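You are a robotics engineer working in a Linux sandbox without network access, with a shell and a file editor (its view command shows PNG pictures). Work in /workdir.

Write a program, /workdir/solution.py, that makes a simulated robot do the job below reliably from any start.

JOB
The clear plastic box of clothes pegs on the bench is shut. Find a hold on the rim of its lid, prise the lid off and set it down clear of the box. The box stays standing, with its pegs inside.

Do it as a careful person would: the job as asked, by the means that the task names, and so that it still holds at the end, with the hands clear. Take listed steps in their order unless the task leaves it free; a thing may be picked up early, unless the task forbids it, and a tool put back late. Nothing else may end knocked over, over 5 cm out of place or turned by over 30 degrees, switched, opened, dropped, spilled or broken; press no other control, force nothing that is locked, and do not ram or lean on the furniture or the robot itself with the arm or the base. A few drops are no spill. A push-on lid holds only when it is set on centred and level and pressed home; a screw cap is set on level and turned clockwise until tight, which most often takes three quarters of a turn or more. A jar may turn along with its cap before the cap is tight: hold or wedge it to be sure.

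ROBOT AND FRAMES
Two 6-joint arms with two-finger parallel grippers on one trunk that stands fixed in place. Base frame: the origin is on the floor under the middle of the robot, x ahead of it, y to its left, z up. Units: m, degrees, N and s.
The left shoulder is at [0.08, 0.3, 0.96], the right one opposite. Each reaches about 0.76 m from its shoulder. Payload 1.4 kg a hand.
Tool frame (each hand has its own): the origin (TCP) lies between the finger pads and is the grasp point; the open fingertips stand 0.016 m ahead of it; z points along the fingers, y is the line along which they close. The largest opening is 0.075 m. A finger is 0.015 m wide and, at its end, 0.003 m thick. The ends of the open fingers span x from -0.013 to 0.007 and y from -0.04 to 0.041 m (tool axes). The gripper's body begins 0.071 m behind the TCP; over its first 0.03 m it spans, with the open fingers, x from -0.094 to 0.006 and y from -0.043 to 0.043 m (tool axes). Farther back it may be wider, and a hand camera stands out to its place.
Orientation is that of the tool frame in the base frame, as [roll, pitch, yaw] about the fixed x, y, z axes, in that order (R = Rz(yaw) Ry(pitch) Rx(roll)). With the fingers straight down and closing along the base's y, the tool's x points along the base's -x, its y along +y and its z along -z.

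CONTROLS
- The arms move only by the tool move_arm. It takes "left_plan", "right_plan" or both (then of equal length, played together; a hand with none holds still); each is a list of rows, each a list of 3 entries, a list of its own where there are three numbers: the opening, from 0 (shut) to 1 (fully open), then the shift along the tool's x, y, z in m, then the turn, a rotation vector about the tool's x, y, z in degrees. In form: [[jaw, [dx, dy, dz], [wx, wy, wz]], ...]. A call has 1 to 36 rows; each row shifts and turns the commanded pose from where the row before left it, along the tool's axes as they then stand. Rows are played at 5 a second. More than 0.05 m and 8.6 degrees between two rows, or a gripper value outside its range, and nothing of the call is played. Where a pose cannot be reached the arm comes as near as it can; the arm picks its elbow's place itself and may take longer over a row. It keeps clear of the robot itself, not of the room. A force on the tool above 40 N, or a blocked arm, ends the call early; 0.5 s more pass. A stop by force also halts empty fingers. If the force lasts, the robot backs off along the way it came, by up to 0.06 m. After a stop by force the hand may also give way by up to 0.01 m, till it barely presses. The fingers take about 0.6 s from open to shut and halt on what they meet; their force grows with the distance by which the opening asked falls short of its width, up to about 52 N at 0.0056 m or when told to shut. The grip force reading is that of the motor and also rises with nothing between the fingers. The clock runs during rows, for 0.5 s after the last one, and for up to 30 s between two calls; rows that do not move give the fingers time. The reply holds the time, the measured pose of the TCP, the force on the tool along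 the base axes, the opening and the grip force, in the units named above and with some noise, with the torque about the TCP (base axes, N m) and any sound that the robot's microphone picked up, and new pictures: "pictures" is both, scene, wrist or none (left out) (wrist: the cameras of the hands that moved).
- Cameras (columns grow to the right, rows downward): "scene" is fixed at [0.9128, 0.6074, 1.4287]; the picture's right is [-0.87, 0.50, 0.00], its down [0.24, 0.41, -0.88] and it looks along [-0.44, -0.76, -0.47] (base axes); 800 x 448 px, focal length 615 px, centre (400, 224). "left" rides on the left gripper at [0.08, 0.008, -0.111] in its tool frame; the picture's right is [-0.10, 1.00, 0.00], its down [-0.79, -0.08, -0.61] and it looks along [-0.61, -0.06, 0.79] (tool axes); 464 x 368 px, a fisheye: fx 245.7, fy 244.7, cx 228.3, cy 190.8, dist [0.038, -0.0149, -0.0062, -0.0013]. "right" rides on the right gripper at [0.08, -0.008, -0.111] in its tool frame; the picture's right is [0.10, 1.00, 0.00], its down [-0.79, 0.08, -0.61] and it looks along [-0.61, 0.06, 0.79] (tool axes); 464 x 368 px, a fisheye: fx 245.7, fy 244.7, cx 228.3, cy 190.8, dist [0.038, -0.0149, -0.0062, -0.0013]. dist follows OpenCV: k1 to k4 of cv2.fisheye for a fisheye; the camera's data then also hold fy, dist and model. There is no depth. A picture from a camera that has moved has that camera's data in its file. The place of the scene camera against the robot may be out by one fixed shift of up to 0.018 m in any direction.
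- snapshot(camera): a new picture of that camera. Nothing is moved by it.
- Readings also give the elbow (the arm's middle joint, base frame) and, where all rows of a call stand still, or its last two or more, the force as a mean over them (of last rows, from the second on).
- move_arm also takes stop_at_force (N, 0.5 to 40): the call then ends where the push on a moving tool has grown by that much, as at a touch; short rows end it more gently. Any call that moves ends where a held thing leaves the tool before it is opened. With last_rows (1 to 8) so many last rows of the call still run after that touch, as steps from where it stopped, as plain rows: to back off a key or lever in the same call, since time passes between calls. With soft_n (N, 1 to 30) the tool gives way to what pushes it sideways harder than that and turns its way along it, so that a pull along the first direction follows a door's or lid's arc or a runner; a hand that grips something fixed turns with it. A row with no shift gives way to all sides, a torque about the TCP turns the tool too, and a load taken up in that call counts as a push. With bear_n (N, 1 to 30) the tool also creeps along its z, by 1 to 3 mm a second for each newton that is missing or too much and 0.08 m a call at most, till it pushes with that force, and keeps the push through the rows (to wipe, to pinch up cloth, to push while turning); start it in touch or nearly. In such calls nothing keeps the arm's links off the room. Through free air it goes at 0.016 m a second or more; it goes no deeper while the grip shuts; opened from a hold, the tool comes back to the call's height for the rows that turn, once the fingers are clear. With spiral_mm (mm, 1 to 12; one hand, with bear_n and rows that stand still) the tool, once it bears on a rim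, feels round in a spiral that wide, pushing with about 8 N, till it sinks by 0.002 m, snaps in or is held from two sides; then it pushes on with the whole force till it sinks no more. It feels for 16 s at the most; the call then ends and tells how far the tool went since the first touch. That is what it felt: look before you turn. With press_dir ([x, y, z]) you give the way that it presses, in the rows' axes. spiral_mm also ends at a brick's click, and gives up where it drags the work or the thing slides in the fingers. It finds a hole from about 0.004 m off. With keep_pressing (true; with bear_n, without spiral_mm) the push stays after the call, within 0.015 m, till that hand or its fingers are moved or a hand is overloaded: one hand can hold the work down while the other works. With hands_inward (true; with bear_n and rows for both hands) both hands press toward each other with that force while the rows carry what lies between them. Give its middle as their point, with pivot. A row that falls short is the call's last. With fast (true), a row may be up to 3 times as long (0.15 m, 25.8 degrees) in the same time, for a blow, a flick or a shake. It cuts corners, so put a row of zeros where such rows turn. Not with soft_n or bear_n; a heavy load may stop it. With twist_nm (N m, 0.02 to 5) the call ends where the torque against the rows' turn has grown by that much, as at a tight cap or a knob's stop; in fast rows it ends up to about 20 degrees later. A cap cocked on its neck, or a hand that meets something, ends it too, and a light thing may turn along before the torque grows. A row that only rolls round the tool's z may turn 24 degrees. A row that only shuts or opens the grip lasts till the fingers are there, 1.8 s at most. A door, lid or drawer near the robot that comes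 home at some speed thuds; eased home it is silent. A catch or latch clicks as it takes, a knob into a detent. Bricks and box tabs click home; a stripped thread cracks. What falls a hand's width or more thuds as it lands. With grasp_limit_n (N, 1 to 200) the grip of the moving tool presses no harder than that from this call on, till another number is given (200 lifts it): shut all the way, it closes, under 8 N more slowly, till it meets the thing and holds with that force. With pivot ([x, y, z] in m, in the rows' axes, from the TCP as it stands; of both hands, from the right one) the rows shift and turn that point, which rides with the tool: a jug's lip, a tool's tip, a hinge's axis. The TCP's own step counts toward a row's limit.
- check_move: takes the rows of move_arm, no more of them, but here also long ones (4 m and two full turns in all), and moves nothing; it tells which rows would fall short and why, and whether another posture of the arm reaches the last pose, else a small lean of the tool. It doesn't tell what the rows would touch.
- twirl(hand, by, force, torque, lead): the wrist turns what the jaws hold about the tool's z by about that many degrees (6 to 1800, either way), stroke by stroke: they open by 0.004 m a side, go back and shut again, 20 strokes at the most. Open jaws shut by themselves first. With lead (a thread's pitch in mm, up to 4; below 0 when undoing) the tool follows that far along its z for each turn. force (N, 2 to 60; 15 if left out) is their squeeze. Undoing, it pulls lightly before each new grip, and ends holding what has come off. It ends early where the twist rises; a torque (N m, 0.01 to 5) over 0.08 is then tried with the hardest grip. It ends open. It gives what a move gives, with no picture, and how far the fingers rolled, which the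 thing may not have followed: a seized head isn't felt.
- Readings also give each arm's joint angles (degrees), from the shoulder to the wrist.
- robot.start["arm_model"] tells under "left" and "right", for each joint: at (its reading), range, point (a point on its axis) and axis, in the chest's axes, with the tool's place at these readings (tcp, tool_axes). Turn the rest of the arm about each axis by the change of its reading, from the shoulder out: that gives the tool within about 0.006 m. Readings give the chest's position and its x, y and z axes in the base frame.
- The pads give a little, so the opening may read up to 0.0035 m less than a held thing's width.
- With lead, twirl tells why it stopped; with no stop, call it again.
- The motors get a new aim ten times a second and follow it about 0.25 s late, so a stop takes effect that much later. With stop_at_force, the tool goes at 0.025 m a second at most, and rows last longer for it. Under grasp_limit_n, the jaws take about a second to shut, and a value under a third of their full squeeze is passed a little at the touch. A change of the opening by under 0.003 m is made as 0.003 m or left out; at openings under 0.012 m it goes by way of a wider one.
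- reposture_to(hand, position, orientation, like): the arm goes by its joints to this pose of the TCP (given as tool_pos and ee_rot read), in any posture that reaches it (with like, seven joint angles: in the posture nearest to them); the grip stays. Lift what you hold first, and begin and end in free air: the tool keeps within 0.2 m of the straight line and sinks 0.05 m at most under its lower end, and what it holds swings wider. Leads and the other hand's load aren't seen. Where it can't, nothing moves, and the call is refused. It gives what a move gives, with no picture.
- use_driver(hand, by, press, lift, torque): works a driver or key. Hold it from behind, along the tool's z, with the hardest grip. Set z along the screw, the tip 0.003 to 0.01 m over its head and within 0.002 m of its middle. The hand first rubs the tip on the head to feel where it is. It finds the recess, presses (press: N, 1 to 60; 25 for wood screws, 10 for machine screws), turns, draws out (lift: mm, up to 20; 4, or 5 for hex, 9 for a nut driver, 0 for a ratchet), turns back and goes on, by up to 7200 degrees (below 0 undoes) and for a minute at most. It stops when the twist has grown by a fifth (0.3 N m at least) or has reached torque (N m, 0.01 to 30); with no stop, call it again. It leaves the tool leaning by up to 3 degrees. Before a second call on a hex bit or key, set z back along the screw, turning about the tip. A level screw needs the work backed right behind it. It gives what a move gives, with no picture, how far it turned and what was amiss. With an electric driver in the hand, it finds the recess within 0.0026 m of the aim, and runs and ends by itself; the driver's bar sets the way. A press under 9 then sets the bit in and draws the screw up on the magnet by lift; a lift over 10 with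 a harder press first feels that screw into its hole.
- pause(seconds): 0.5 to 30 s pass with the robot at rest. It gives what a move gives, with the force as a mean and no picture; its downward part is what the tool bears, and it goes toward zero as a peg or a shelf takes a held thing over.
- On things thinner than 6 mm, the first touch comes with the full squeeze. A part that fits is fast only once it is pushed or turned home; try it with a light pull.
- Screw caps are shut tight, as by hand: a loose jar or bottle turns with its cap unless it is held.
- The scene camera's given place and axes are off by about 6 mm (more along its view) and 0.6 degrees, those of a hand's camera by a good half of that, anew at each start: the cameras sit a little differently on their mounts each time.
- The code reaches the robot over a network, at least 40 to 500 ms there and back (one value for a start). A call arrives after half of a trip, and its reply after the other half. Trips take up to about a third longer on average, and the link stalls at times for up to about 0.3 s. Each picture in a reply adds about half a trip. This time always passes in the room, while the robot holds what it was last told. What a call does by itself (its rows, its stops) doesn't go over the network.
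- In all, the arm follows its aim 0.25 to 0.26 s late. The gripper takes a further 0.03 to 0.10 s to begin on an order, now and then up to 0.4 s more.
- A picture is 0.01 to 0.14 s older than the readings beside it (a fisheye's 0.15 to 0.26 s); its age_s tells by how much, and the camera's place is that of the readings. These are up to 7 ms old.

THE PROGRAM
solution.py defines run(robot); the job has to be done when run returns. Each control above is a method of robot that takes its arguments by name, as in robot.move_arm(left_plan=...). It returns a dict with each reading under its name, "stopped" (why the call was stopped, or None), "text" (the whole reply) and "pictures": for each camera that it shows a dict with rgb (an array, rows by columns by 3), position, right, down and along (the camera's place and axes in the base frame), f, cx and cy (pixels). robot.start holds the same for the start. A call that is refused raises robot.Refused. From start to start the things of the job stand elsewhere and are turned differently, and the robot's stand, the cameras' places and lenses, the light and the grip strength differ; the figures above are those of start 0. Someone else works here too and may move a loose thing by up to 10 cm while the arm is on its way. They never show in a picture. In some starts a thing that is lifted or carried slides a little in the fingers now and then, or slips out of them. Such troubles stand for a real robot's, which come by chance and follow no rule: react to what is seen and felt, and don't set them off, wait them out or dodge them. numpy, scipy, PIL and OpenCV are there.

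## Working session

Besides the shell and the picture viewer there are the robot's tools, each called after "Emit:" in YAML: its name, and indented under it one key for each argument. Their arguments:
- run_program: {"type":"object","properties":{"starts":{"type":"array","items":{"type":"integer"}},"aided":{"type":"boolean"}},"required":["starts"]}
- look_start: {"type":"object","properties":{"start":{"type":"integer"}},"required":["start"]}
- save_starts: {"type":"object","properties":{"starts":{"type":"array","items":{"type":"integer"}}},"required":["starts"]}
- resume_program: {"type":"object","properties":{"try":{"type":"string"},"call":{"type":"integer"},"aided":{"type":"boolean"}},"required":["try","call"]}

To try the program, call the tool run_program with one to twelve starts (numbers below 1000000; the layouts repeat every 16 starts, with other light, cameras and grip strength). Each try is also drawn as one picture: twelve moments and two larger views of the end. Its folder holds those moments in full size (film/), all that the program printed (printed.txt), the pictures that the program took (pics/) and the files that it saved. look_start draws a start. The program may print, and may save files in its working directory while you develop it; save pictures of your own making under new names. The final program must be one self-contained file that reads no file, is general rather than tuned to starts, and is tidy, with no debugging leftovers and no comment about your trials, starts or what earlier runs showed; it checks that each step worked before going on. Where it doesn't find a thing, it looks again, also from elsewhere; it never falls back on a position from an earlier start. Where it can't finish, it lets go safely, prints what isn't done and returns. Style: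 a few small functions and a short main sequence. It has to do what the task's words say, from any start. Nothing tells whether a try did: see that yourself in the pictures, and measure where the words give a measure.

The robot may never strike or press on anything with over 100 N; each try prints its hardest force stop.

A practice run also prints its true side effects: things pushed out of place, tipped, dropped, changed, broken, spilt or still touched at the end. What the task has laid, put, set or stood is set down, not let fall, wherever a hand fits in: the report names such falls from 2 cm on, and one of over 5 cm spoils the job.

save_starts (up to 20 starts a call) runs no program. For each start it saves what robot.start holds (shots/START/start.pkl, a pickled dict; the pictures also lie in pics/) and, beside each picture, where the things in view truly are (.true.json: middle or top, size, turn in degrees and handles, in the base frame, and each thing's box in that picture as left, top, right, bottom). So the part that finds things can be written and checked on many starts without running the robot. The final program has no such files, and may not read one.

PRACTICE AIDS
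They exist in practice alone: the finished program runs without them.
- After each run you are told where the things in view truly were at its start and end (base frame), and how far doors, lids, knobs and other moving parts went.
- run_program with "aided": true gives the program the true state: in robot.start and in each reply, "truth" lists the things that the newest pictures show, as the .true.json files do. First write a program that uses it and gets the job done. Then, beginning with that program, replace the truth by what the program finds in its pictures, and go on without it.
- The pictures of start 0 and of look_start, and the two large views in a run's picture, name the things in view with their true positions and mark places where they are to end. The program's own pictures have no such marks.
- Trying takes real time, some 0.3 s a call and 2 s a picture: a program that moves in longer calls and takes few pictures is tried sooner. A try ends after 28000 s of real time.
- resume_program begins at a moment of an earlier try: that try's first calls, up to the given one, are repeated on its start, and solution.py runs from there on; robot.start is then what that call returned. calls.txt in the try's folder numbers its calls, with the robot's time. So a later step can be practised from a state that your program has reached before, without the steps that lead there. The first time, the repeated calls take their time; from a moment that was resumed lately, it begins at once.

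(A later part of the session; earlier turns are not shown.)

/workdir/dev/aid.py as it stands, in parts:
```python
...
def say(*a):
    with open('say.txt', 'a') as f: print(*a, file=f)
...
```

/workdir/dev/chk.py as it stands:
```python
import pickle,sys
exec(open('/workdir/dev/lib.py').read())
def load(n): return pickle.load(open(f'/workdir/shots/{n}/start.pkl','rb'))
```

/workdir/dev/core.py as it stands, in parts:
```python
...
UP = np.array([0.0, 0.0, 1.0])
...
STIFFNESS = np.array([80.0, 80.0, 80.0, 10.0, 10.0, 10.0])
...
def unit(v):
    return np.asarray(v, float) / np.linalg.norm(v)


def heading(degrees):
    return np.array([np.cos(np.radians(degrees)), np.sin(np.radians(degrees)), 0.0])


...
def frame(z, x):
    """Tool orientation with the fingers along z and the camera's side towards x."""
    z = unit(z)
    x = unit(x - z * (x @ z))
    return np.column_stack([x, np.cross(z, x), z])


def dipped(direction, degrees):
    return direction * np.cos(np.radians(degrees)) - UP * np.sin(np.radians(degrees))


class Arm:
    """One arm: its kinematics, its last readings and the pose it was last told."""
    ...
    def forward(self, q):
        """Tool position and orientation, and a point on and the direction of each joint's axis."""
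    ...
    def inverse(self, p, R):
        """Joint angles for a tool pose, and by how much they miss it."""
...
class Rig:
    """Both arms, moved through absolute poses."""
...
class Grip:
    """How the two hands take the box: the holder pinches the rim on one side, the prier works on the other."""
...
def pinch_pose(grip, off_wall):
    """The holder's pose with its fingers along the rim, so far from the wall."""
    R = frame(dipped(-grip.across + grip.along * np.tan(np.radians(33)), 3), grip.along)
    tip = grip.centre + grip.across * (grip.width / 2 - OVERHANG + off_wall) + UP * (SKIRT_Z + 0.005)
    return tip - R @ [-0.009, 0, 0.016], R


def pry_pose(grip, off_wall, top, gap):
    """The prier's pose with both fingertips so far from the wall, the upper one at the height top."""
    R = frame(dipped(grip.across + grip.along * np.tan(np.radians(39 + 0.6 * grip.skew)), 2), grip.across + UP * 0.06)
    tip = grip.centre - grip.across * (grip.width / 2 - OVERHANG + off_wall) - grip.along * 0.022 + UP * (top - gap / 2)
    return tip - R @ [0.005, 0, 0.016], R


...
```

```bash
cd /workdir; cat dev/aid.py; cat dev/build.sh; cat dev/mock.py; cat dev/lastn.sh; cat dev/top.py; cat dev/mont.py
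```

```text
import pickle
SHOTS = []
def say(*a):
    with open('say.txt', 'a') as f: print(*a, file=f)
def things(reply):
    tr = reply.get('truth'); tr = tr['things'] if isinstance(tr, dict) else tr or []
    return {('lid' if 'lid' in t['name'] else 'box'): t for t in tr if t['name'].startswith('storage')}
def brief(t): return ' '.join(f"{k} {[round(1000*x) for x in v['centre']]} {v['yaw']:.0f} t{v['tilt']}" for k, v in sorted(t.items()))
def trace(rig, grip, tag):
    r = rig.robot.snapshot(camera='scene') if tag[0] != 'N' else rig.last
    s = ''
    if tag[0] == 'N':
        a = grip.prier; tip, R = lower_tip(a); F = np.array(r[a.name + '_ft_force']); G = np.array(r[grip.holder.name + '_ft_force'])
        s = f"tip n{(tip-grip.centre)@grip.across*1000:.0f} t{(tip-grip.centre)@grip.along*1000:.0f} z{tip[2]*1000:.0f} lean {-np.degrees(np.arcsin(R[:,1]@grip.across))*np.sign(R[2,1]):.1f} gap {a.gap*1000:.1f} F {-F@grip.across:.0f},{-F[2]:.0f} B {G@grip.across:.0f},{G[2]:.0f} {'POP' if rig.popped else ''} {(r['stopped'] or '')[:70]}"
    else: s = f"gap {grip.holder.gap*1000:.1f} " + brief(things(r))
    say(tag, s)
def find_box(rig, tag):
    pics = {}; t = {}
    for name in ('scene', 'left', 'right'):
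        r = rig.robot.snapshot(camera=name); pics[name] = r['pictures'][name]; t.update(things(r))
    SHOTS.append(dict(tag=tag, pics=pics, truth=t, tool={a.name: (a.p, a.R, a.gap) for a in rig.arms}))
    say(tag, brief(t))
    return np.array([*t['box']['centre'][:2], t['box']['yaw']])
def dump(): pickle.dump(SHOTS, open('shots.pkl', 'wb'))
#!/bin/bash
# dev build: core + aid, keeping the last reply for traces
cd /workdir/dev; cat "$@" | sed 's/^        self.popped |= /        self.last = reply\n&/' > /workdir/solution.py
"""kinematic mock: checks reach and clearances of all commanded free poses"""
import pickle, sys, importlib.util, numpy as np
from scipy.spatial.transform import Rotation as Rot
spec = importlib.util.spec_from_file_location('sol', '/workdir/solution.py'); S = importlib.util.module_from_spec(spec); spec.loader.exec_module(S)
ST = pickle.load(open('/workdir/shots/15/start.pkl', 'rb'))
def handpts(gap):
    P = []
    for s in (-1, 1):
        for z, x, th in ((0.016, -0.013, .003), (-0.019, -0.04, .01), (-0.039, -0.06, .018), (-0.059, -0.094, .024)):
            for xx in (x, 0.007): P += [[xx, s * gap / 2, z], [xx, s * (gap / 2 + th), z]]
        for z in (-0.071, -0.1):
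            for xx in (-0.094, 0.006): P.append([xx, s * 0.043, z])
        for z in (-0.13, -0.17, -0.22):
            for xx in (-0.085, -0.005): P.append([xx, s * 0.04, z])
        for z in (-0.105, -0.135):
            for xx in (0.06, 0.1): P.append([xx, s * 0.025, z])
    return np.array(P)
class Mock:
    def __init__(s, box):
        s.start = ST; s.box = np.array(box, float); s.arms = {h: S.Arm(h, ST) for h in S.HANDS}; s.cmd = {h: [a.p, a.R] for h, a in s.arms.items()}; s.gap = dict(left=.075, right=.075); s.issues = []; s.n = 0; s.loaded = False
    def reply(s):
        r = dict(stopped=None, text='pop')
        for h, a in s.arms.items():
            q = np.zeros(7); q[S.JOINTS] = np.degrees(a.q)
            r.update({h + '_tool_pos': s.cmd[h][0], h + '_ee_rot': Rot.from_matrix(s.cmd[h][1]).as_euler('xyz', degrees=True), h + '_joint angles': q, h + '_finger_gap': s.gap[h] or 0.013})
        return r
    def move_arm(s, **kw):
        s.n += 1; import inspect; fn = inspect.stack()[2].function
        for h, a in s.arms.items():
            worst = 0; clear = 1; low = 1
            for jaw, d, w in kw.get(h + '_plan', []):
                assert np.linalg.norm(d) <= 0.05 and np.linalg.norm(w) <= 8.6 and 0 <= jaw <= 1
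                p, R = s.cmd[h]; s.cmd[h] = [p + R @ d, R @ S.turned(np.radians(w))]; s.gap[h] = jaw * 0.075
                a.q, e = a.inverse(*s.cmd[h]); worst = max(worst, e)
                P = s.cmd[h][0] + handpts(s.gap[h]) @ s.cmd[h][1].T
                L = (P - [*s.box[:2], 0.9]) @ S.turned(S.UP * np.radians(s.box[2])); D = np.abs(L) - [0.092 - .025, 0.118 - .025, 0.066]
                dxy = np.linalg.norm(np.maximum(D[:, :2], 0), axis=1) - 0.025
                clear = min(clear, np.maximum(dxy, D[:, 2]).min()); low = min(low, (P[:, 2] - 0.835 + 1.0 * (P[:, 0] < 0.44)).min())
            if worst > 0.002: s.issues.append(f'{s.n}:{fn}:{h[0]} ik {worst*1000:.0f} q{np.degrees(a.q).round().astype(int).tolist()}')
            if fn in ('run', 'approach') and clear < 0.02: s.issues.append(f'{s.n}:{fn}:{h[0]} box {clear*1000:.0f}')
            if fn != 'squeeze' and low < 0.0: s.issues.append(f'{s.n}:{fn}:{h[0]} bench {low*1000:.0f}')
        return s.reply()
def test(box):
    m = Mock(box); S.say = S.trace = lambda *a: None; S.dump = lambda: None
    S.find_box = lambda rig, tag: m.box
    tb = S.turn_box
    def turn_box(rig, grip): tb(rig, grip); m.box[2] += grip.turn
    sq = S.squeeze
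    def squeeze(rig, grip, rest, *a, **k): return True
    S.turn_box = turn_box; S.squeeze = squeeze; S.run(m); S.turn_box = tb; S.squeeze = sq
    return m.issues
if __name__ == '__main__':
    import json, glob
    for n in range(16):
        b = [x for x in json.load(open(glob.glob(f'/workdir/shots/{n}/pics/*scene*.true.json')[0]))['things'] if x['name'] == 'storage box'][0]
        print(n, b['centre'][:2], b['yaw'], test([*b['centre'][:2], b['yaw']]))
#!/bin/bash
cd /workdir; for d in $(ls -d runs/* | tail -$1); do echo "== $d"; cat $d/say.txt 2>/dev/null | sed 's/  */ /g'; tail -3 $d/printed.txt; done
import pickle, numpy as np, cv2, sys
def project(pic, P):
    d = P - np.array(pic['position']); x, y, z = d @ pic['right'], d @ pic['down'], d @ pic['along']
    if pic.get('model') and 'fish' in pic['model']:
        r = np.hypot(x, y) + 1e-9; th = np.arctan2(r, z); k = pic['dist']
        s = th * (1 + k[0]*th**2 + k[1]*th**4 + k[2]*th**6 + k[3]*th**8) / r
    else: s = 1 / np.maximum(z, 1e-6)
    return np.stack([pic['cx'] + pic['f'] * x * s, pic['cy'] + pic.get('fy', pic['f']) * y * s], -1)
def top(pic, z=0.835, res=0.003):
    xs = np.arange(1.05, 0.3, -res); ys = np.arange(0.8, -0.8, -res)
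    P = np.stack([*np.meshgrid(xs, ys, indexing='ij'), np.full((len(xs), len(ys)), z)], -1)
    uv = project(pic, P).astype(np.float32)
    return cv2.remap(np.ascontiguousarray(pic['rgb'][..., ::-1]), uv[..., 0], uv[..., 1], cv2.INTER_LINEAR)
if __name__ == '__main__':
    ims = []
    for n in range(16):
        st = pickle.load(open(f'shots/{n}/start.pkl', 'rb')); pic = st['pictures']['scene']
        if n == 0: print({k: v for k, v in pic.items() if k != 'rgb'}, {k: v for k, v in st['pictures']['left'].items() if k != 'rgb'})
        print(n, np.round(pic['position'], 2), pic['f'], pic['rgb'].shape, pic.get('dist'))
        im = top(pic)
        for x in (0.4, 0.6, 0.8): cv2.line(im, (0, int((1.05 - x) / .003)), (999, int((1.05 - x) / .003)), (0, 255, 255), 1)
        for y in (-0.4, 0, 0.4): cv2.line(im, (int((.8 - y) / .003), 0), (int((.8 - y) / .003), 999), (0, 255, 255), 1)
        cv2.putText(im, str(n), (5, 20), 0, 0.7, (0, 0, 255), 2); ims.append(im)
    ims += [ims[0] * 0] * 2
    cv2.imwrite('/tmp/m.png', np.vstack([np.hstack(ims[i:i + 3]) for i in range(0, 18, 3)]))
import sys, numpy as np, cv2
# usage: mont.py out cols width files...
out, cols, w = sys.argv[1], int(sys.argv[2]), int(sys.argv[3])
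ims = []
for f in sys.argv[4:]:
    im = cv2.imread(f); im = cv2.resize(im, (w, int(im.shape[0] * w / im.shape[1])), interpolation=cv2.INTER_CUBIC if w > im.shape[1] else cv2.INTER_AREA)
    im = np.clip((im / 255.) ** 0.75 * 255 * 1.1, 0, 255).astype('uint8')
    cv2.putText(im, '/'.join(f.split('/')[-3:]).replace('pics/', ''), (4, 14), 0, 0.45, (0, 255, 255), 1); ims.append(im)
rows = []
for i in range(0, len(ims), cols):
    r = ims[i:i + cols]; H = max(x.shape[0] for x in r)
    r = [np.pad(x, ((0, H - x.shape[0]), (0, 0), (0, 0))) for x in r]
    r = np.hstack(r); rows.append(np.pad(r, ((0, 0), (0, cols * w - r.shape[1]), (0, 0))))
cv2.imwrite(out, np.vstack(rows))
```

```bash
cd /workdir; dev/lastn.sh 6; ls runs/022_start0 runs/022_start0/*/; cat runs/022_start0/calls.txt
```

```text
== runs/022_start0
look box [609, -72, 897] 122 t0 lid [609, -72, 960] 122 t0
hover box [609, -72, 897] 122 t0 lid [609, -72, 960] 122 t0
FAILED no hold on the rim
== runs/022_start14
look box [605, -108, 897] -38 t0 lid [605, -108, 960] -38 t0
hover box [605, -108, 897] -38 t0 lid [605, -108, 960] -38 t0
pinched gap 12.6 box [616, -98, 898] -37 t1 lid [617, -99, 961] -37 t1
turned box [608, -106, 899] -19 t1 lid [610, -106, 962] -19 t1
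want [ 0.605 -0.108 0. ] 71 turn 19 width 0.236 right
N10 U0 gap0.057 tip n-99 t-27 z881 lean 2.2 gap 57.0 F 6,-0 B 8,0 
N4 U7 gap0.057 tip n-101 t-24 z894 lean 2.0 gap 57.0 F 4,5 B 4,5 
N14 U6 gap0.060 tip n-96 t-25 z896 lean 2.1 gap 60.6 F 12,8 B 12,4 
N18 U8 gap0.063 tip n-94 t-25 z897 lean 2.3 gap 63.9 F 16,8 B 14,6 
N22 U9 gap0.066 tip n-91 t-25 z898 lean 2.5 gap 65.4 F 20,9 B 18,6 
N26 U10 gap0.069 tip n-89 t-27 z897 lean 2.5 gap 69.9 F 24,10 B 21,9 POP 
N0 U0 gap0.069 tip n-103 t-24 z891 lean 1.9 gap 69.3 F 0,-1 B 2,2 POP 
popped box [602, -102, 897] -17 t0 lid [604, -104, 963] -18 t2
lifted gap 12.6 box [602, -102, 897] -17 t0 lid [603, -104, 982] -18 t4
carried gap 12.6 box [602, -102, 897] -17 t0 lid [627, -362, 986] -51 t3
low gap 12.6 box [602, -102, 897] -17 t0 lid [630, -367, 866] -52 t10
open gap 75.0 box [602, -102, 897] -17 t0 lid [626, -366, 842] -52 t0
out gap 75.0 box [602, -102, 897] -17 t0 lid [626, -366, 842] -52 t0
end box [602, -102, 897] -17 t0 lid [626, -366, 842] -52 t0
== runs/022_start2
look box [590, 149, 897] 104 t0 lid [590, 149, 960] 104 t0
hover box [590, 149, 897] 104 t0 lid [590, 149, 960] 104 t0
pinched gap 12.8 box [588, 162, 899] 105 t2 lid [587, 164, 962] 105 t2
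turned box [587, 159, 899] 106 t2 lid [587, 161, 962] 106 t2
want [0.59 0.149 0. ] 104 turn 0 width 0.184 right
N10 U0 gap0.057 tip n-84 t-26 z877 lean 3.4 gap 57.0 F 8,0 B 8,0 
N4 U7 gap0.057 tip n-84 t-24 z889 lean 4.2 gap 56.8 F 4,6 B 2,6 
N14 U8 gap0.060 tip n-82 t-25 z889 lean 4.4 gap 59.4 F 8,8 B 9,6 
N18 U9 gap0.063 tip n-81 t-26 z890 lean 4.7 gap 62.9 F 11,10 B 13,7 
N22 U11 gap0.066 tip n-80 t-27 z892 lean 4.6 gap 65.3 F 15,10 B 16,8 
N26 U13 gap0.069 tip n-80 t-26 z890 lean 4.5 gap 68.6 F 16,9 B 17,9 
N30 U14 gap0.072 tip n-79 t-26 z890 lean 4.3 gap 70.8 F 19,11 B 21,11 
N33 U15 gap0.075 tip n-78 t-26 z890 lean 4.2 gap 73.7 F 22,12 B 24,11 
N0 U0 gap0.075 tip n-112 t-12 z870 lean 2.7 gap 74.8 F 0,-2 B 0,1 
FAILED the lid is still on
== runs/022_start4
look box [586, -89, 897] 112 t0 lid [586, -89, 960] 112 t0
hover box [586, -89, 897] 112 t0 lid [586, -89, 960] 112 t0
pinched gap 13.0 box [590, -97, 898] 112 t0 lid [590, -97, 961] 112 t0
turned box [588, -86, 898] 93 t1 lid [588, -87, 961] 93 t1
want [ 0.586 -0.089 0. ] 92 turn -20 width 0.184 left
N10 U0 gap0.057 tip n-77 t-29 z876 lean 2.9 gap 57.0 F 9,0 B 9,1 
N4 U7 gap0.057 tip n-79 t-24 z891 lean 2.7 gap 56.8 F 4,2 B 4,7 
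N14 U8 gap0.060 tip n-76 t-25 z890 lean 2.8 gap 59.2 F 12,8 B 13,6 
N18 U9 gap0.063 tip n-75 t-26 z889 lean 2.7 gap 62.3 F 16,8 B 17,8 
N22 U11 gap0.066 tip n-74 t-26 z886 lean 2.9 gap 65.4 F 20,11 B 19,10 
N26 U13 gap0.069 tip n-72 t-27 z884 lean 2.8 gap 68.3 F 23,10 B 23,12 
N30 U14 gap0.072 tip n-70 t-28 z882 lean 3.0 gap 71.0 F 27,12 B 27,13 
N33 U15 gap0.075 tip n-69 t-29 z880 lean 3.2 gap 73.6 F 29,12 B 29,15 
N0 U0 gap0.075 tip n-79 t-27 z873 lean 2.7 gap 74.9 F -1,-3 B 2,3 
FAILED the lid is still on
== runs/022_start5
look box [583, -4, 897] -119 t0 lid [583, -4, 960] -119 t0
hover box [583, -4, 897] -119 t0 lid [583, -4, 960] -119 t0
pinched gap 13.3 box [591, 10, 900] -115 t2 lid [589, 11, 963] -115 t2
turned box [574, 8, 897] -94 t0 lid [574, 8, 960] -94 t0
want [ 0.583 -0.004 0. ] 81 turn 20 width 0.184 right
N10 U0 gap0.057 tip n-83 t-29 z870 lean 3.4 gap 56.9 F 8,0 B 7,1 
N4 U7 gap0.057 tip n-84 t-23 z892 lean 4.7 gap 56.9 F 3,6 B 3,6 
N14 U8 gap0.060 tip n-80 t-25 z892 lean 5.6 gap 59.3 F 12,8 B 11,6 
N18 U9 gap0.063 tip n-78 t-27 z891 lean 5.9 gap 63.6 F 16,8 B 14,7 POP 
N0 U0 gap0.063 tip n-84 t-23 z887 lean 5.1 gap 63.2 F 0,-2 B 1,0 POP 
popped box [572, 6, 897] -93 t0 lid [573, 6, 962] -94 t1
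lifted gap 12.9 box [572, 6, 897] -93 t0 lid [571, 5, 981] -94 t1
carried gap 12.9 box [572, 6, 897] -93 t0 lid [626, -257, 986] -128 t1
low gap 12.9 box [572, 6, 897] -93 t0 lid [627, -261, 867] -129 t11
open gap 74.9 box [572, 6, 897] -93 t0 lid [625, -262, 842] -129 t0
out gap 74.9 box [572, 6, 897] -93 t0 lid [625, -262, 842] -129 t0
end box [572, 6, 897] -93 t0 lid [625, -262, 842] -129 t0
== runs/022_start7
look box [665, -100, 897] -93 t0 lid [665, -100, 960] -93 t0
hover box [665, -100, 897] -93 t0 lid [665, -100, 960] -93 t0
pinched gap 12.6 box [666, -106, 898] -94 t1 lid [666, -107, 961] -94 t1
turned box [664, -103, 898] -94 t1 lid [664, -104, 961] -94 t1
want [ 0.665 -0.1 0. ] 87 turn 0 width 0.184 left
N10 U0 gap0.057 tip n-74 t-31 z873 lean 3.4 gap 57.0 F 7,0 B 8,0 
N4 U7 gap0.057 tip n-75 t-30 z884 lean 3.7 gap 57.2 F 3,5 B 5,6 
N14 U8 gap0.060 tip n-71 t-31 z886 lean 4.1 gap 60.6 F 12,5 B 12,7 
N18 U9 gap0.063 tip n-69 t-31 z887 lean 4.3 gap 62.8 F 17,8 B 16,7 
N22 U11 gap0.066 tip n-68 t-32 z887 lean 4.3 gap 63.4 F 20,9 B 21,10 
N26 U13 gap0.069 tip n-64 t-35 z886 lean 4.7 gap 69.8 F 23,11 B 23,12 POP 
N0 U0 gap0.069 tip n-74 t-32 z880 lean 3.8 gap 69.4 F -0,-3 B 1,0 POP 
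popped box [662, -100, 897] -97 t0 lid [662, -100, 963] -96 t1
lifted gap 12.8 box [662, -100, 897] -97 t0 lid [661, -100, 973] -96 t3
carried gap 12.8 box [662, -100, 897] -97 t0 lid [623, 170, 986] -60 t2
low gap 12.8 box [662, -100, 897] -97 t0 lid [622, 175, 870] -60 t12
open gap 75.0 box [662, -100, 897] -97 t0 lid [617, 175, 842] -59 t0
out gap 75.0 box [662, -100, 897] -97 t0 lid [617, 175, 842] -59 t0
end box [662, -100, 897] -97 t0 lid [617, 175, 842] -59 t0
runs/022_start0:
calls.txt
film
film.png
pics
printed.txt
say.txt
shots.pkl
solution.py

runs/022_start0/film/:
00_0s.png
01_0s.png
02_2s.png
03_2s.png
04_2s.png
05_2s.png
06_7s.png
07_7s.png
08_7s.png
09_7s.png
10_12s.png
11_12s.png

runs/022_start0/pics/:
000_left.json
000_left.png
000_right.json
000_right.png
000_scene.json
000_scene.png
002_scene.json
002_scene.png
003_left.json
003_left.png
004_right.json
004_right.png
007_scene.json
007_scene.png
008_left.json
008_left.png
009_right.json
009_right.png
1 2.2 s move_arm
2 2.4 s snapshot
3 2.6 s snapshot
4 2.8 s snapshot
5 5.9 s move_arm
6 7.2 s move_arm
7 7.3 s snapshot
8 7.6 s snapshot
9 7.8 s snapshot
10 9.7 s move_arm
11 11.8 s move_arm
```

View /workdir/runs/022_start0/film.png

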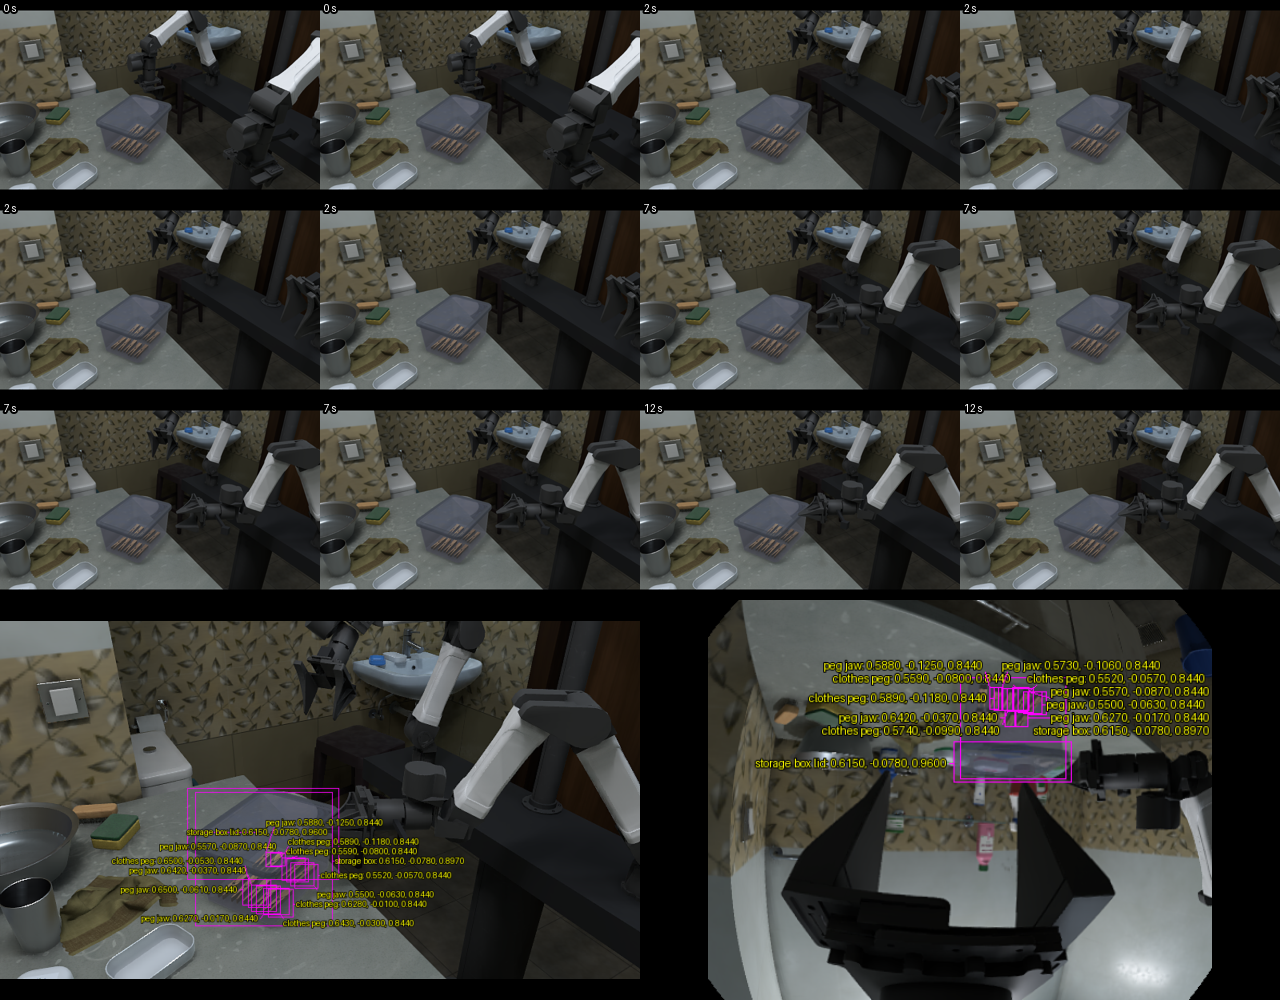

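```bash
cd /workdir; cat > dev/dbg.py <<'EOF'
def run(robot):
    r = robot.start
    say(r['text'])
    for name in ('left','scene','right'):
        robot.snapshot(camera=name)
EOF
dev/build.sh core.py aid.py dbg.py
```

```text
(no output)
```

Emit:
resume_program:
  try: "022_start0"
  call: 11
  aided: true

```text
start 0: the program ran to its end; ended at 13 s after 3 calls; force stops 0; side effects: none; picture: runs/023_start0/film.png
truly, at the start (base frame, m): storage box middle [0.609, -0.072, 0.897], turned 122.0 degrees; peg jaw middle [0.591, -0.144, 0.844], turned to -0.0 degrees (shut 0.0, open 14.0); clothes peg middle [0.591, -0.137, 0.844], turned -145.0 degrees; peg jaw middle [0.583, -0.12, 0.844], turned to -0.0 degrees (shut 0.0, open 14.0); clothes peg middle [0.584, -0.113, 0.844], turned -147.0 degrees; peg jaw middle [0.568, -0.101, 0.844], turned to -0.0 degrees (shut 0.0, open 14.0); clothes peg middle [0.569, -0.094, 0.844], turned -149.0 degrees; peg jaw middle [0.552, -0.082, 0.844], turned to -0.0 degrees (shut 0.0, open 14.0); clothes peg middle [0.554, -0.075, 0.844], turned -151.0 degrees; peg jaw middle [0.545, -0.059, 0.844], turned to -0.0 degrees (shut 0.0, open 14.0); clothes peg middle [0.546, -0.052, 0.844], turned -153.0 degrees; storage box lid middle [0.609, -0.072, 0.96], turned 122.0 degrees; peg jaw middle [0.674, -0.092, 0.844], turned to -0.0 degrees (shut 0.0, open 14.0); peg jaw middle [0.659, -0.074, 0.844], turned to -0.0 degrees (shut 0.0, open 14.0); clothes peg middle [0.675, -0.086, 0.844], turned -152.0 degrees; clothes peg middle [0.66, -0.067, 0.844], turned -145.0 degrees
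truly, at the end (base frame, m): storage box middle [0.615, -0.078, 0.897], turned 121.0 degrees; storage box lid middle [0.615, -0.078, 0.96], turned 121.0 degrees; clothes peg middle [0.552, -0.057, 0.844], turned -154.0 degrees; peg jaw middle [0.55, -0.063, 0.844], turned to -0.0 degrees (shut 0.0, open 14.0); clothes peg middle [0.628, -0.01, 0.844], turned -152.0 degrees; peg jaw middle [0.627, -0.017, 0.844], turned to -0.0 degrees (shut 0.0, open 14.0); clothes peg middle [0.559, -0.08, 0.844], turned -152.0 degrees; peg jaw middle [0.557, -0.087, 0.844], turned to -0.0 degrees (shut 0.0, open 14.0); clothes peg middle [0.643, -0.03, 0.844], turned -149.0 degrees; peg jaw middle [0.642, -0.037, 0.844], turned to -0.0 degrees (shut 0.0, open 14.0); clothes peg middle [0.574, -0.099, 0.844], turned -150.0 degrees; peg jaw middle [0.573, -0.106, 0.844], turned to -0.0 degrees (shut 0.0, open 14.0); clothes peg middle [0.65, -0.053, 0.844], turned -147.0 degrees; peg jaw middle [0.65, -0.061, 0.844], turned to -0.0 degrees (shut 0.0, open 14.0); clothes peg middle [0.589, -0.118, 0.844], turned -148.0 degrees; peg jaw middle [0.588, -0.125, 0.844], turned to -0.0 degrees (shut 0.0, open 14.0)
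truly, parts that move: peg jaw turns from 0 (shut) to 14 (open) degrees: -0 at the start, -0 to -0 on the way, -0 at the end; peg jaw turns from 0 (shut) to 14 (open) degrees: -0 at the start, -0 to -0 on the way, -0 at the end; peg jaw turns from 0 (shut) to 14 (open) degrees: -0 at the start, -0 to -0 on the way, -0 at the end; peg jaw turns from 0 (shut) to 14 (open) degrees: -0 at the start, -0 to -0 on the way, -0 at the end; peg jaw turns from 0 (shut) to 14 (open) degrees: -0 at the start, -0 to -0 on the way, -0 at the end; peg jaw turns from 0 (shut) to 14 (open) degrees: -0 at the start, -0 to -0 on the way, -0 at the end; peg jaw turns from 0 (shut) to 14 (open) degrees: -0 at the start, -0 to -0 on the way, -0 at the end; peg jaw turns from 0 (shut) to 14 (open) degrees: -0 at the start, -0 to -0 on the way, -0 at the end
```

```bash
cd /workdir; cat runs/023_start0/say.txt | cut -c1-900; ls runs/023_start0/pics; python3 dev/mont.py /tmp/m.png 2 700 runs/022_start0/pics/008_left.png $(ls runs/023_start0/pics/*.png | tail -3)
```

```text
time_s: 11.8
left_tool_pos: [0.5617, 0.0057, 0.962]
left_ee_rot: [92.1, -1.4, 65.3]
left_ft_force: [-3.8, 3.1, 1.2]
left_mean force: [-2.47, 3.05, 1.83]
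left_moment: [-0.03, -0.05, 0.06]
left_finger_gap: 0.0
left_grasp_force: 40.1
left_joint angles: [38.6, 39.7, 0.0, 114.0, -61.5, 103.9, -90.9]
left_elbow: [0.208, 0.1821, 1.163]
right_tool_pos: [0.361, -0.3296, 1.0566]
right_ee_rot: [179.6, 49.3, -150.6]
right_ft_force: [1.5, 0.9, -2.2]
right_mean force: [1.1, 0.79, -1.63]
right_moment: [-0.02, -0.01, -0.07]
right_finger_gap: 0.0751
right_grasp_force: 0.1
right_joint angles: [-19.9, -18.1, 0.0, 111.2, 50.0, 54.6, -37.3]
right_elbow: [0.0019, -0.2789, 1.211]
left joints allow a turn about the tool's z of: [20.0, -200.0]
chest position: [0.0001, 0.0001, 0.9599]
chest axes: [[1.0, 0.0, 0.0], [0.0, 1.0, 0.0], [0.0, 0.0, 1.0]]
015_left.json
015_left.png
016_scene.json
016_scene.png
017_right.json
017_right.png
```

View /tmp/m.png

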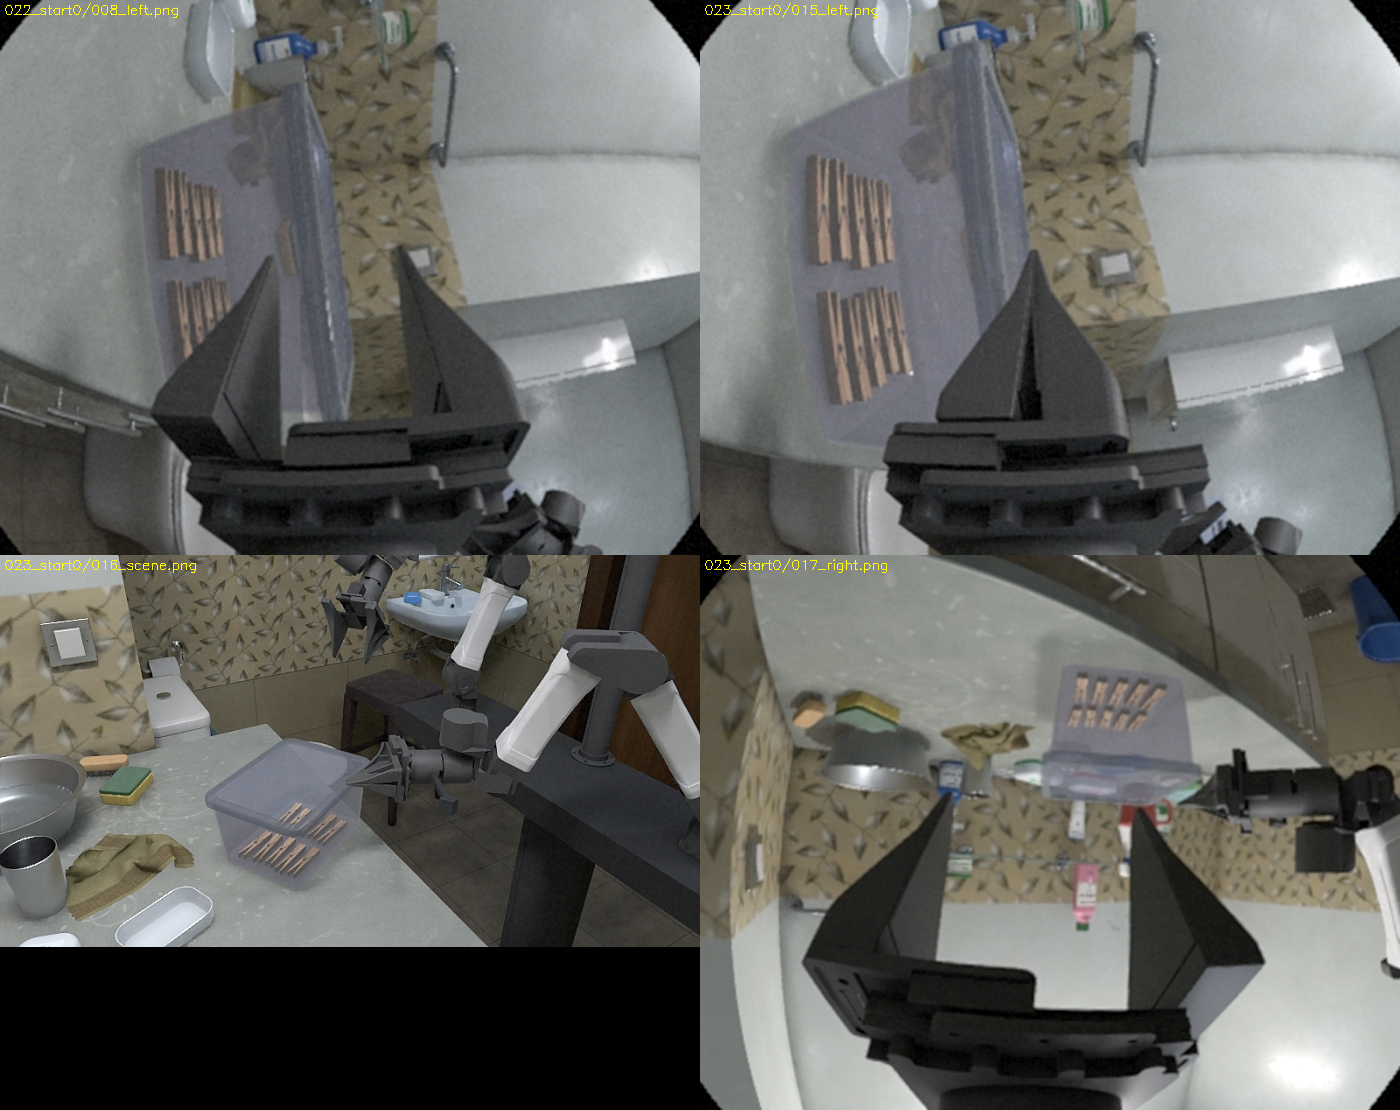

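```bash
cd /workdir; cat dev/feas.py | head -70; python3 - <<'EOF'
import pickle, numpy as np, sys
sys.path.insert(0,'dev')
import core as S
st=pickle.load(open('shots/2/start.pkl','rb'))
print(st['arm_model']['left']['range'])
class R: pass
r=R(); r.start=st
rig=S.Rig(r)
for box in ([.587,.159,106],[.588,-.086,93]):
    g=S.Grip(rig,box); print(g.holder.name,g.turn,g.skew,g.azimuth)
    for arm,(p,Rm),sg,at in ((g.prier,S.pry_pose(g,0,S.SKIRT_Z,.066),1,None),(g.holder,S.pinch_pose(g,0),-1,None)):
        q=arm.inverse(p,Rm)[0]; arm.q=q
        pts,ax=arm.forward(q)[2:]
        at=p+Rm@[.005,0,.016]-S.UP*.033 if sg>0 else p+Rm@[-.025,0,0]
        F=sg*(g.across*33+S.UP*15)
        print(arm.name,np.degrees(q).round(),np.degrees(q+np.cross(ax,at-pts)@F/S.STIFFNESS).round())
EOF
```

```text
exec(open('/workdir/dev/chk.py').read())
st=load(15); K={s:Kin(st,s) for s in ('left','right')}
def cmdq(k,p,R,f,at,q0):
    q,e=k.ik(p,R,q0); pp,RR,P,Ax=k.fk(q)
    return q,q+np.cross(Ax,at-P)@f/KP,e
def frameA(az,n,dip,lean=4):
    z=heading(az)*np.cos(np.radians(dip))-UP*np.sin(np.radians(dip))
    w=n*np.cos(np.radians(lean))+UP*np.sin(np.radians(lean))
    y=unit(np.cross(z,w)); y*=np.sign(y[2])
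    return np.column_stack([np.cross(y,z),y,z])
def margin(k,q,qc,e):
    q,qc=np.degrees(q),np.degrees(qc); r=np.degrees(k.rng)
    m=dict(ik=20-e*2e4, pitch=qc[3]+92, yaw=min(qc[4]-14,166-qc[4]), roll=118-abs(qc[5]), lag=2*(28-np.abs(qc-q)[3:].max()), elbow=min(q[2]-25,qc[2]-15,172-qc[2]))
    n=min(m,key=m.get); return m[n],n
def ev(c,phi,L,s,N=36,verbose=False):
    n=heading(phi); t=heading(phi-90); out={}
    tip=c-n*(L/2-0.007)+t*s; tip[2]=0.88
    best=(-1e9,)
    q0=np.radians([10,50,110,-70,50,95])
    for obl in (25,32,39,46,52):
      for dip in (0,5):
        R=frameA(phi-obl,n,dip); p=tip-R@[0.005,-0.0375,0.016]
        q,qc,e=cmdq(K['right'],p,R,N*n+0.44*N*UP,tip,q0)
        best=max(best,(*margin(K['right'],q,qc,e),obl,dip))
    out['A']=best; best=(-1e9,)
    q0=np.radians([10,30,130,-70,50,-90])
    for obl in (27,33,39):
        R=tool_frame(phi-180+obl,2,90); tip=c+n*L/2+t*(s+0.02); tip[2]=0.9595
        p=tip-R@[-0.011,0,0.016]
        q,qc,e=cmdq(K['left'],p,R,-N*n-0.4*N*UP,tip-t*0.02,q0)
        best=max(best,(*margin(K['left'],q,qc,e),obl))
    out['B']=best
    return out
if __name__=='__main__':
  for c in ([0.56,0.0],[0.66,0.0],[0.6,0.15],[0.6,-0.15],[0.66,-0.1],[0.66,0.1]):
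    print(c)
    for phi in range(50,150,10):
        row=[]
        for s in (-0.035,0.0):
            o=ev(np.array(c+[0.]),phi,0.2,s); row.append(f"A {o['A'][0]:5.0f} {o['A'][1]:5s} {o['A'][2:]} B {o['B'][0]:5.0f} {o['B'][1]:5s} {o['B'][2]}")
        print('  ',phi,' | '.join(row))
[[-148.0, 173.0], [-88.0, 118.0], [0.0, 0.0], [2.0, 175.0], [-88.0, 88.0], [2.0, 178.0], [-118.0, 118.0]]
right 0.0 0.6715588204743455 106.0
left [-12.  42. 129. -79.  43.  96.] [ -2.  38. 126. -94.  28. 103.]
right [ 25.  53.  86. -46.  42. -94.] [ 39.  60.  90. -29.  22. -93.]
left -4.15309634484332 8.0 93.0
right [  32.  118.  119.  -88.  168. -118.] [  44.  112.  117. -103.  183. -132.]
left [ 20.  60. 107. -70.  55. 118.] [ 32.  66. 110. -45.  42. 106.]
```

```bash
cd /workdir; cat > dev/feas2.py <<'EOF'
import pickle, numpy as np, sys
sys.path.insert(0,'/workdir/dev')
import core as S
from core import *
st=pickle.load(open('/workdir/shots/2/start.pkl','rb'))
L,Rr=Arm('left',st),Arm('right',st)
def cap(arm,p,R,F,at,q0):
    arm.q=np.radians(q0); q,e=arm.inverse(p,R)
    if e>1e-3: return 0,'ik',q
    pts,ax=arm.forward(q)[2:]
    d=np.cross(ax,at-pts)@F/STIFFNESS+1e-9
    lim=arm.limits.copy(); lim[0,4]=np.radians(10); lim[1,4]=np.radians(170); lim[0,2]=np.radians(15)
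    room=np.where(d>0,lim[1]-q,lim[0]-q)/d
    lag=np.radians(27)/np.abs(d)
    i,j=np.argmin(room),np.argmin(lag)
    return (room[i],'lim%d'%i,q) if room[i]<lag[j] else (lag[j],'lag%d'%j,q)
def ev(c,az,W,obls=(25,32,39,46,53),dips=(2,),ss=(-.022,)):
    n=heading(az); t=heading(az-90); F=n+UP*(0.075/W+.04); out=[]
    for s in ss:
        A=(0,)
        for obl in obls:
            for dip in dips:
                R=frame(dipped(unit(n+t*np.tan(np.radians(obl))),dip),n+UP*.06)
                tip=c-n*(W/2-.012)+t*s+UP*0.885; j=R[:,1]*np.sign(R[2,1])
                r=cap(Rr,tip+j*.033-R@[.005,0,.016],R,F,tip-UP*.005,[10,50,110,-70,50,-95])
                if r[0]>A[0]: A=(r[0],r[1],obl,dip)
        B=(0,)
        for obl in (27,33,40):
            R=frame(dipped(unit(-n+t*np.tan(np.radians(obl))),3),t); p=c+n*(W/2-.007)+t*(s+.022)+UP*.958-R@[-.009,0,.016]
            r=cap(L,p,R,-F,p+R@[-.025,0,0],[10,30,130,-70,130,-90])
            if r[0]>B[0]: B=(r[0],r[1],obl)
        out.append((A,B))
    return out
if __name__=='__main__':
  for x in (.56,.67):
    for y in (-.2,-.1,0,.1,.2):
        c=np.array([x,y,0]); best=90+1.1*np.degrees(np.arctan2(y,x)); print(c,round(best))
        for off in (-10,0,10,20):
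            o=ev(c,best+off,.184,ss=(-.05,-.022))
            print('   ',off,' | '.join(f"A {A[0]:3.0f} {A[1:]} B {B[0]:3.0f} {B[1:]}" for A,B in o))
EOF
python3 dev/feas2.py
```

```text
[ 0.56 -0.2   0.  ] 68
    -10 A   0 () B  39 ('lim4', 40) | A   0 () B  39 ('lim4', 40)
    0 A   0 () B  46 ('lag4', 33) | A   0 () B  46 ('lag4', 33)
    10 A   0 () B  53 ('lag4', 27) | A   0 () B  53 ('lag4', 27)
    20 A   0 () B  49 ('lag3', 27) | A   0 () B  50 ('lag3', 27)
[ 0.56 -0.1   0.  ] 79
    -10 A   0 () B  40 ('lag4', 40) | A   0 () B  40 ('lag4', 40)
    0 A   0 () B  51 ('lim4', 27) | A   0 () B  50 ('lim4', 27)
    10 A   0 () B  52 ('lag3', 27) | A   0 () B  52 ('lag4', 27)
    20 A   0 () B  49 ('lag3', 27) | A   0 () B  49 ('lag3', 27)
[0.56 0.   0.  ] 90
    -10 A   0 () B  40 ('lag4', 40) | A   0 () B  40 ('lag4', 40)
    0 A   0 () B  53 ('lag4', 27) | A   0 () B  54 ('lag4', 27)
    10 A   0 () B  51 ('lag3', 27) | A   0 () B  52 ('lag3', 27)
    20 A   0 () B  48 ('lag3', 27) | A   0 () B  49 ('lag3', 27)
[0.56 0.1  0.  ] 101
    -10 A   0 () B  40 ('lag4', 40) | A   0 () B  40 ('lag4', 40)
    0 A   0 () B  53 ('lag4', 27) | A   0 () B  53 ('lag4', 27)
    10 A   0 () B  51 ('lag3', 27) | A   0 () B  51 ('lag3', 27)
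    20 A   0 () B  48 ('lag3', 27) | A   0 () B  48 ('lag3', 27)
[0.56 0.2  0.  ] 112
    -10 A   0 () B  40 ('lag4', 40) | A   0 () B  40 ('lag4', 40)
    0 A   0 () B  52 ('lim4', 27) | A   0 () B  50 ('lim4', 27)
    10 A   0 () B  51 ('lag3', 27) | A   0 () B  52 ('lag3', 27)
    20 A   0 () B  48 ('lag3', 27) | A   0 () B  48 ('lag3', 27)
[ 0.67 -0.2   0.  ] 72
    -10 A   0 () B  38 ('lim4', 40) | A   0 () B   0 ()
    0 A   0 () B  46 ('lag4', 33) | A   0 () B  46 ('lag4', 33)
    10 A   0 () B  53 ('lag4', 27) | A   0 () B  53 ('lag4', 27)
    20 A   0 () B  50 ('lag3', 27) | A   0 () B  50 ('lag3', 27)
[ 0.67 -0.1   0.  ] 81
    -10 A   0 () B  40 ('lag4', 40) | A   0 () B  40 ('lag4', 40)
    0 A   0 () B  48 ('lim4', 27) | A   0 () B  47 ('lim4', 27)
    10 A   0 () B  53 ('lag4', 27) | A   0 () B  53 ('lag4', 27)
    20 A   0 () B  49 ('lag3', 27) | A   0 () B  50 ('lag3', 27)
[0.67 0.   0.  ] 90
    -10 A   0 () B  40 ('lag4', 40) | A   0 () B  40 ('lag4', 40)
    0 A   0 () B  51 ('lim4', 27) | A   0 () B  50 ('lim4', 27)
    10 A   0 () B  52 ('lag3', 27) | A   0 () B  53 ('lag4', 27)
    20 A   0 () B  49 ('lag3', 27) | A   0 () B  49 ('lag3', 27)
[0.67 0.1  0.  ] 99
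    -10 A   0 () B  40 ('lag4', 40) | A   0 () B  40 ('lag4', 40)
    0 A   0 () B  51 ('lim4', 27) | A   0 () B  50 ('lim4', 27)
    10 A   0 () B  52 ('lag3', 27) | A   0 () B  52 ('lag4', 27)
    20 A   0 () B  49 ('lag3', 27) | A   0 () B  49 ('lag3', 27)
[0.67 0.2  0.  ] 108
    -10 A   0 () B  40 ('lag4', 40) | A   0 () B  40 ('lag4', 40)
    0 A   0 () B  49 ('lim4', 27) | A   0 () B  48 ('lim4', 27)
    10 A   0 () B  52 ('lag3', 27) | A   0 () B  53 ('lag4', 27)
    20 A   0 () B  49 ('lag3', 27) | A   0 () B  49 ('lag3', 27)
```

```bash
cd /workdir; sed -i 's/\[10,50,110,-70,50,-95\]/[10,50,110,-70,50,95]/; s/\[10,30,130,-70,130,-90\]/[10,30,130,-70,60,-90]/' dev/feas2.py; python3 dev/feas2.py
```

```text
[ 0.56 -0.2   0.  ] 68
    -10 A   0 () B  39 ('lim4', 40) | A   7 ('lim3', 25, 2) B  39 ('lim4', 40)
    0 A  28 ('lim3', 25, 2) B  46 ('lag4', 33) | A  45 ('lim3', 25, 2) B  46 ('lag4', 33)
    10 A  35 ('lim4', 32, 2) B  53 ('lag4', 27) | A  45 ('lim4', 39, 2) B  53 ('lag4', 27)
    20 A  32 ('lim3', 53, 2) B  49 ('lag3', 27) | A  37 ('lim4', 53, 2) B  50 ('lag3', 27)
[ 0.56 -0.1   0.  ] 79
    -10 A   5 ('lim3', 25, 2) B  40 ('lag4', 40) | A  16 ('lim3', 25, 2) B  40 ('lag4', 40)
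    0 A  38 ('lim3', 25, 2) B  51 ('lim4', 27) | A  54 ('lim3', 25, 2) B  50 ('lim4', 27)
    10 A  42 ('lim4', 32, 2) B  52 ('lag3', 27) | A  49 ('lim4', 39, 2) B  52 ('lag4', 27)
    20 A  38 ('lim4', 53, 2) B  49 ('lag3', 27) | A  39 ('lag4', 53, 2) B  49 ('lag3', 27)
[0.56 0.   0.  ] 90
    -10 A  24 ('lim3', 25, 2) B  40 ('lag4', 40) | A  35 ('lim3', 25, 2) B  40 ('lag4', 40)
    0 A  63 ('lim3', 25, 2) B  53 ('lag4', 27) | A  79 ('lag0', 25, 2) B  54 ('lag4', 27)
    10 A  50 ('lim4', 39, 2) B  51 ('lag3', 27) | A  51 ('lim4', 39, 2) B  52 ('lag3', 27)
    20 A  39 ('lim4', 53, 2) B  48 ('lag3', 27) | A  39 ('lag4', 53, 2) B  49 ('lag3', 27)
[0.56 0.1  0.  ] 101
    -10 A  51 ('lim3', 25, 2) B  40 ('lag4', 40) | A  62 ('lag3', 25, 2) B  40 ('lag4', 40)
    0 A  73 ('lag0', 25, 2) B  53 ('lag4', 27) | A  69 ('lag0', 25, 2) B  53 ('lag4', 27)
    10 A  47 ('lim4', 39, 2) B  51 ('lag3', 27) | A  48 ('lim4', 39, 2) B  51 ('lag3', 27)
    20 A  37 ('lim4', 53, 2) B  48 ('lag3', 27) | A  39 ('lim4', 53, 2) B  48 ('lag3', 27)
[0.56 0.2  0.  ] 112
    -10 A  65 ('lag3', 25, 2) B  40 ('lag4', 40) | A  66 ('lag3', 25, 2) B  40 ('lag4', 40)
    0 A  63 ('lag0', 25, 2) B  52 ('lim4', 27) | A  60 ('lag0', 25, 2) B  50 ('lim4', 27)
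    10 A  47 ('lag4', 46, 2) B  51 ('lag3', 27) | A  47 ('lag4', 46, 2) B  52 ('lag3', 27)
    20 A  35 ('lim4', 53, 2) B  48 ('lag3', 27) | A  36 ('lim4', 53, 2) B  48 ('lag3', 27)
[ 0.67 -0.2   0.  ] 72
    -10 A  44 ('lim3', 25, 2) B  38 ('lim4', 40) | A  56 ('lim3', 25, 2) B   0 ()
    0 A  76 ('lag0', 25, 2) B  46 ('lag4', 33) | A  72 ('lag0', 25, 2) B  46 ('lag4', 33)
    10 A  47 ('lag4', 46, 2) B  53 ('lag4', 27) | A  47 ('lag4', 46, 2) B  53 ('lag4', 27)
    20 A  36 ('lim4', 53, 2) B  50 ('lag3', 27) | A  37 ('lim4', 53, 2) B  50 ('lag3', 27)
[ 0.67 -0.1   0.  ] 81
    -10 A  51 ('lim3', 25, 2) B  40 ('lag4', 40) | A  62 ('lag3', 25, 2) B  40 ('lag4', 40)
    0 A  73 ('lag0', 25, 2) B  48 ('lim4', 27) | A  69 ('lag0', 25, 2) B  47 ('lim4', 27)
    10 A  48 ('lim4', 39, 2) B  53 ('lag4', 27) | A  48 ('lim4', 39, 2) B  53 ('lag4', 27)
    20 A  37 ('lim4', 53, 2) B  49 ('lag3', 27) | A  39 ('lim4', 53, 2) B  50 ('lag3', 27)
[0.67 0.   0.  ] 90
    -10 A  61 ('lag3', 25, 2) B  40 ('lag4', 40) | A  62 ('lag3', 25, 2) B  40 ('lag4', 40)
    0 A  67 ('lag0', 25, 2) B  51 ('lim4', 27) | A  64 ('lag0', 25, 2) B  50 ('lim4', 27)
    10 A  48 ('lim4', 39, 2) B  52 ('lag3', 27) | A  49 ('lim4', 39, 2) B  53 ('lag4', 27)
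    20 A  38 ('lim4', 53, 2) B  49 ('lag3', 27) | A  39 ('lim4', 53, 2) B  49 ('lag3', 27)
[0.67 0.1  0.  ] 99
    -10 A  62 ('lag3', 25, 2) B  40 ('lag4', 40) | A  63 ('lag3', 25, 2) B  40 ('lag4', 40)
    0 A  61 ('lag0', 25, 2) B  51 ('lim4', 27) | A  58 ('lag0', 32, 2) B  50 ('lim4', 27)
    10 A  47 ('lag4', 46, 2) B  52 ('lag3', 27) | A  47 ('lag4', 46, 2) B  52 ('lag4', 27)
    20 A  37 ('lim4', 53, 2) B  49 ('lag3', 27) | A   0 () B  49 ('lag3', 27)
[0.67 0.2  0.  ] 108
    -10 A  56 ('lag3', 32, 2) B  40 ('lag4', 40) | A  50 ('lag3', 39, 2) B  40 ('lag4', 40)
    0 A  48 ('lag4', 46, 2) B  49 ('lim4', 27) | A  40 ('lag4', 53, 2) B  48 ('lim4', 27)
    10 A   0 () B  52 ('lag3', 27) | A   0 () B  53 ('lag4', 27)
    20 A   0 () B  49 ('lag3', 27) | A   0 () B  49 ('lag3', 27)
```

```bash
cd /workdir
cat > dev/tint.py <<'EOF'
import pickle, glob, numpy as np, cv2, sys
def tint(rgb):
    c=cv2.GaussianBlur(rgb.astype(np.float32),(0,0),1.0)
    return (c[...,2]-c[...,1])/(c.mean(-1)+20), (c[...,0]-c[...,1])/(c.mean(-1)+20)
rows=[]
for f in sys.argv[2:]:
    sh=[s for s in pickle.load(open(f+'/shots.pkl','rb')) if s['tag']==sys.argv[1]][0]
    r=[]
    for k in ('scene','left','right'):
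        rgb=sh['pics'][k]['rgb']; a,b=tint(rgb)
        t=np.clip(128+900*a,0,255).astype('uint8')
        for im in (rgb[...,::-1],cv2.cvtColor(t,cv2.COLOR_GRAY2BGR)):
            r.append(cv2.resize(im,(int(im.shape[1]*200/im.shape[0]),200),interpolation=cv2.INTER_AREA))
    rows.append(np.hstack(r))
cv2.imwrite('/tmp/m.png',np.vstack(rows))
EOF
python3 dev/tint.py look runs/022_start{0,2,4,5,7,14}
```

```text
(no output)
```

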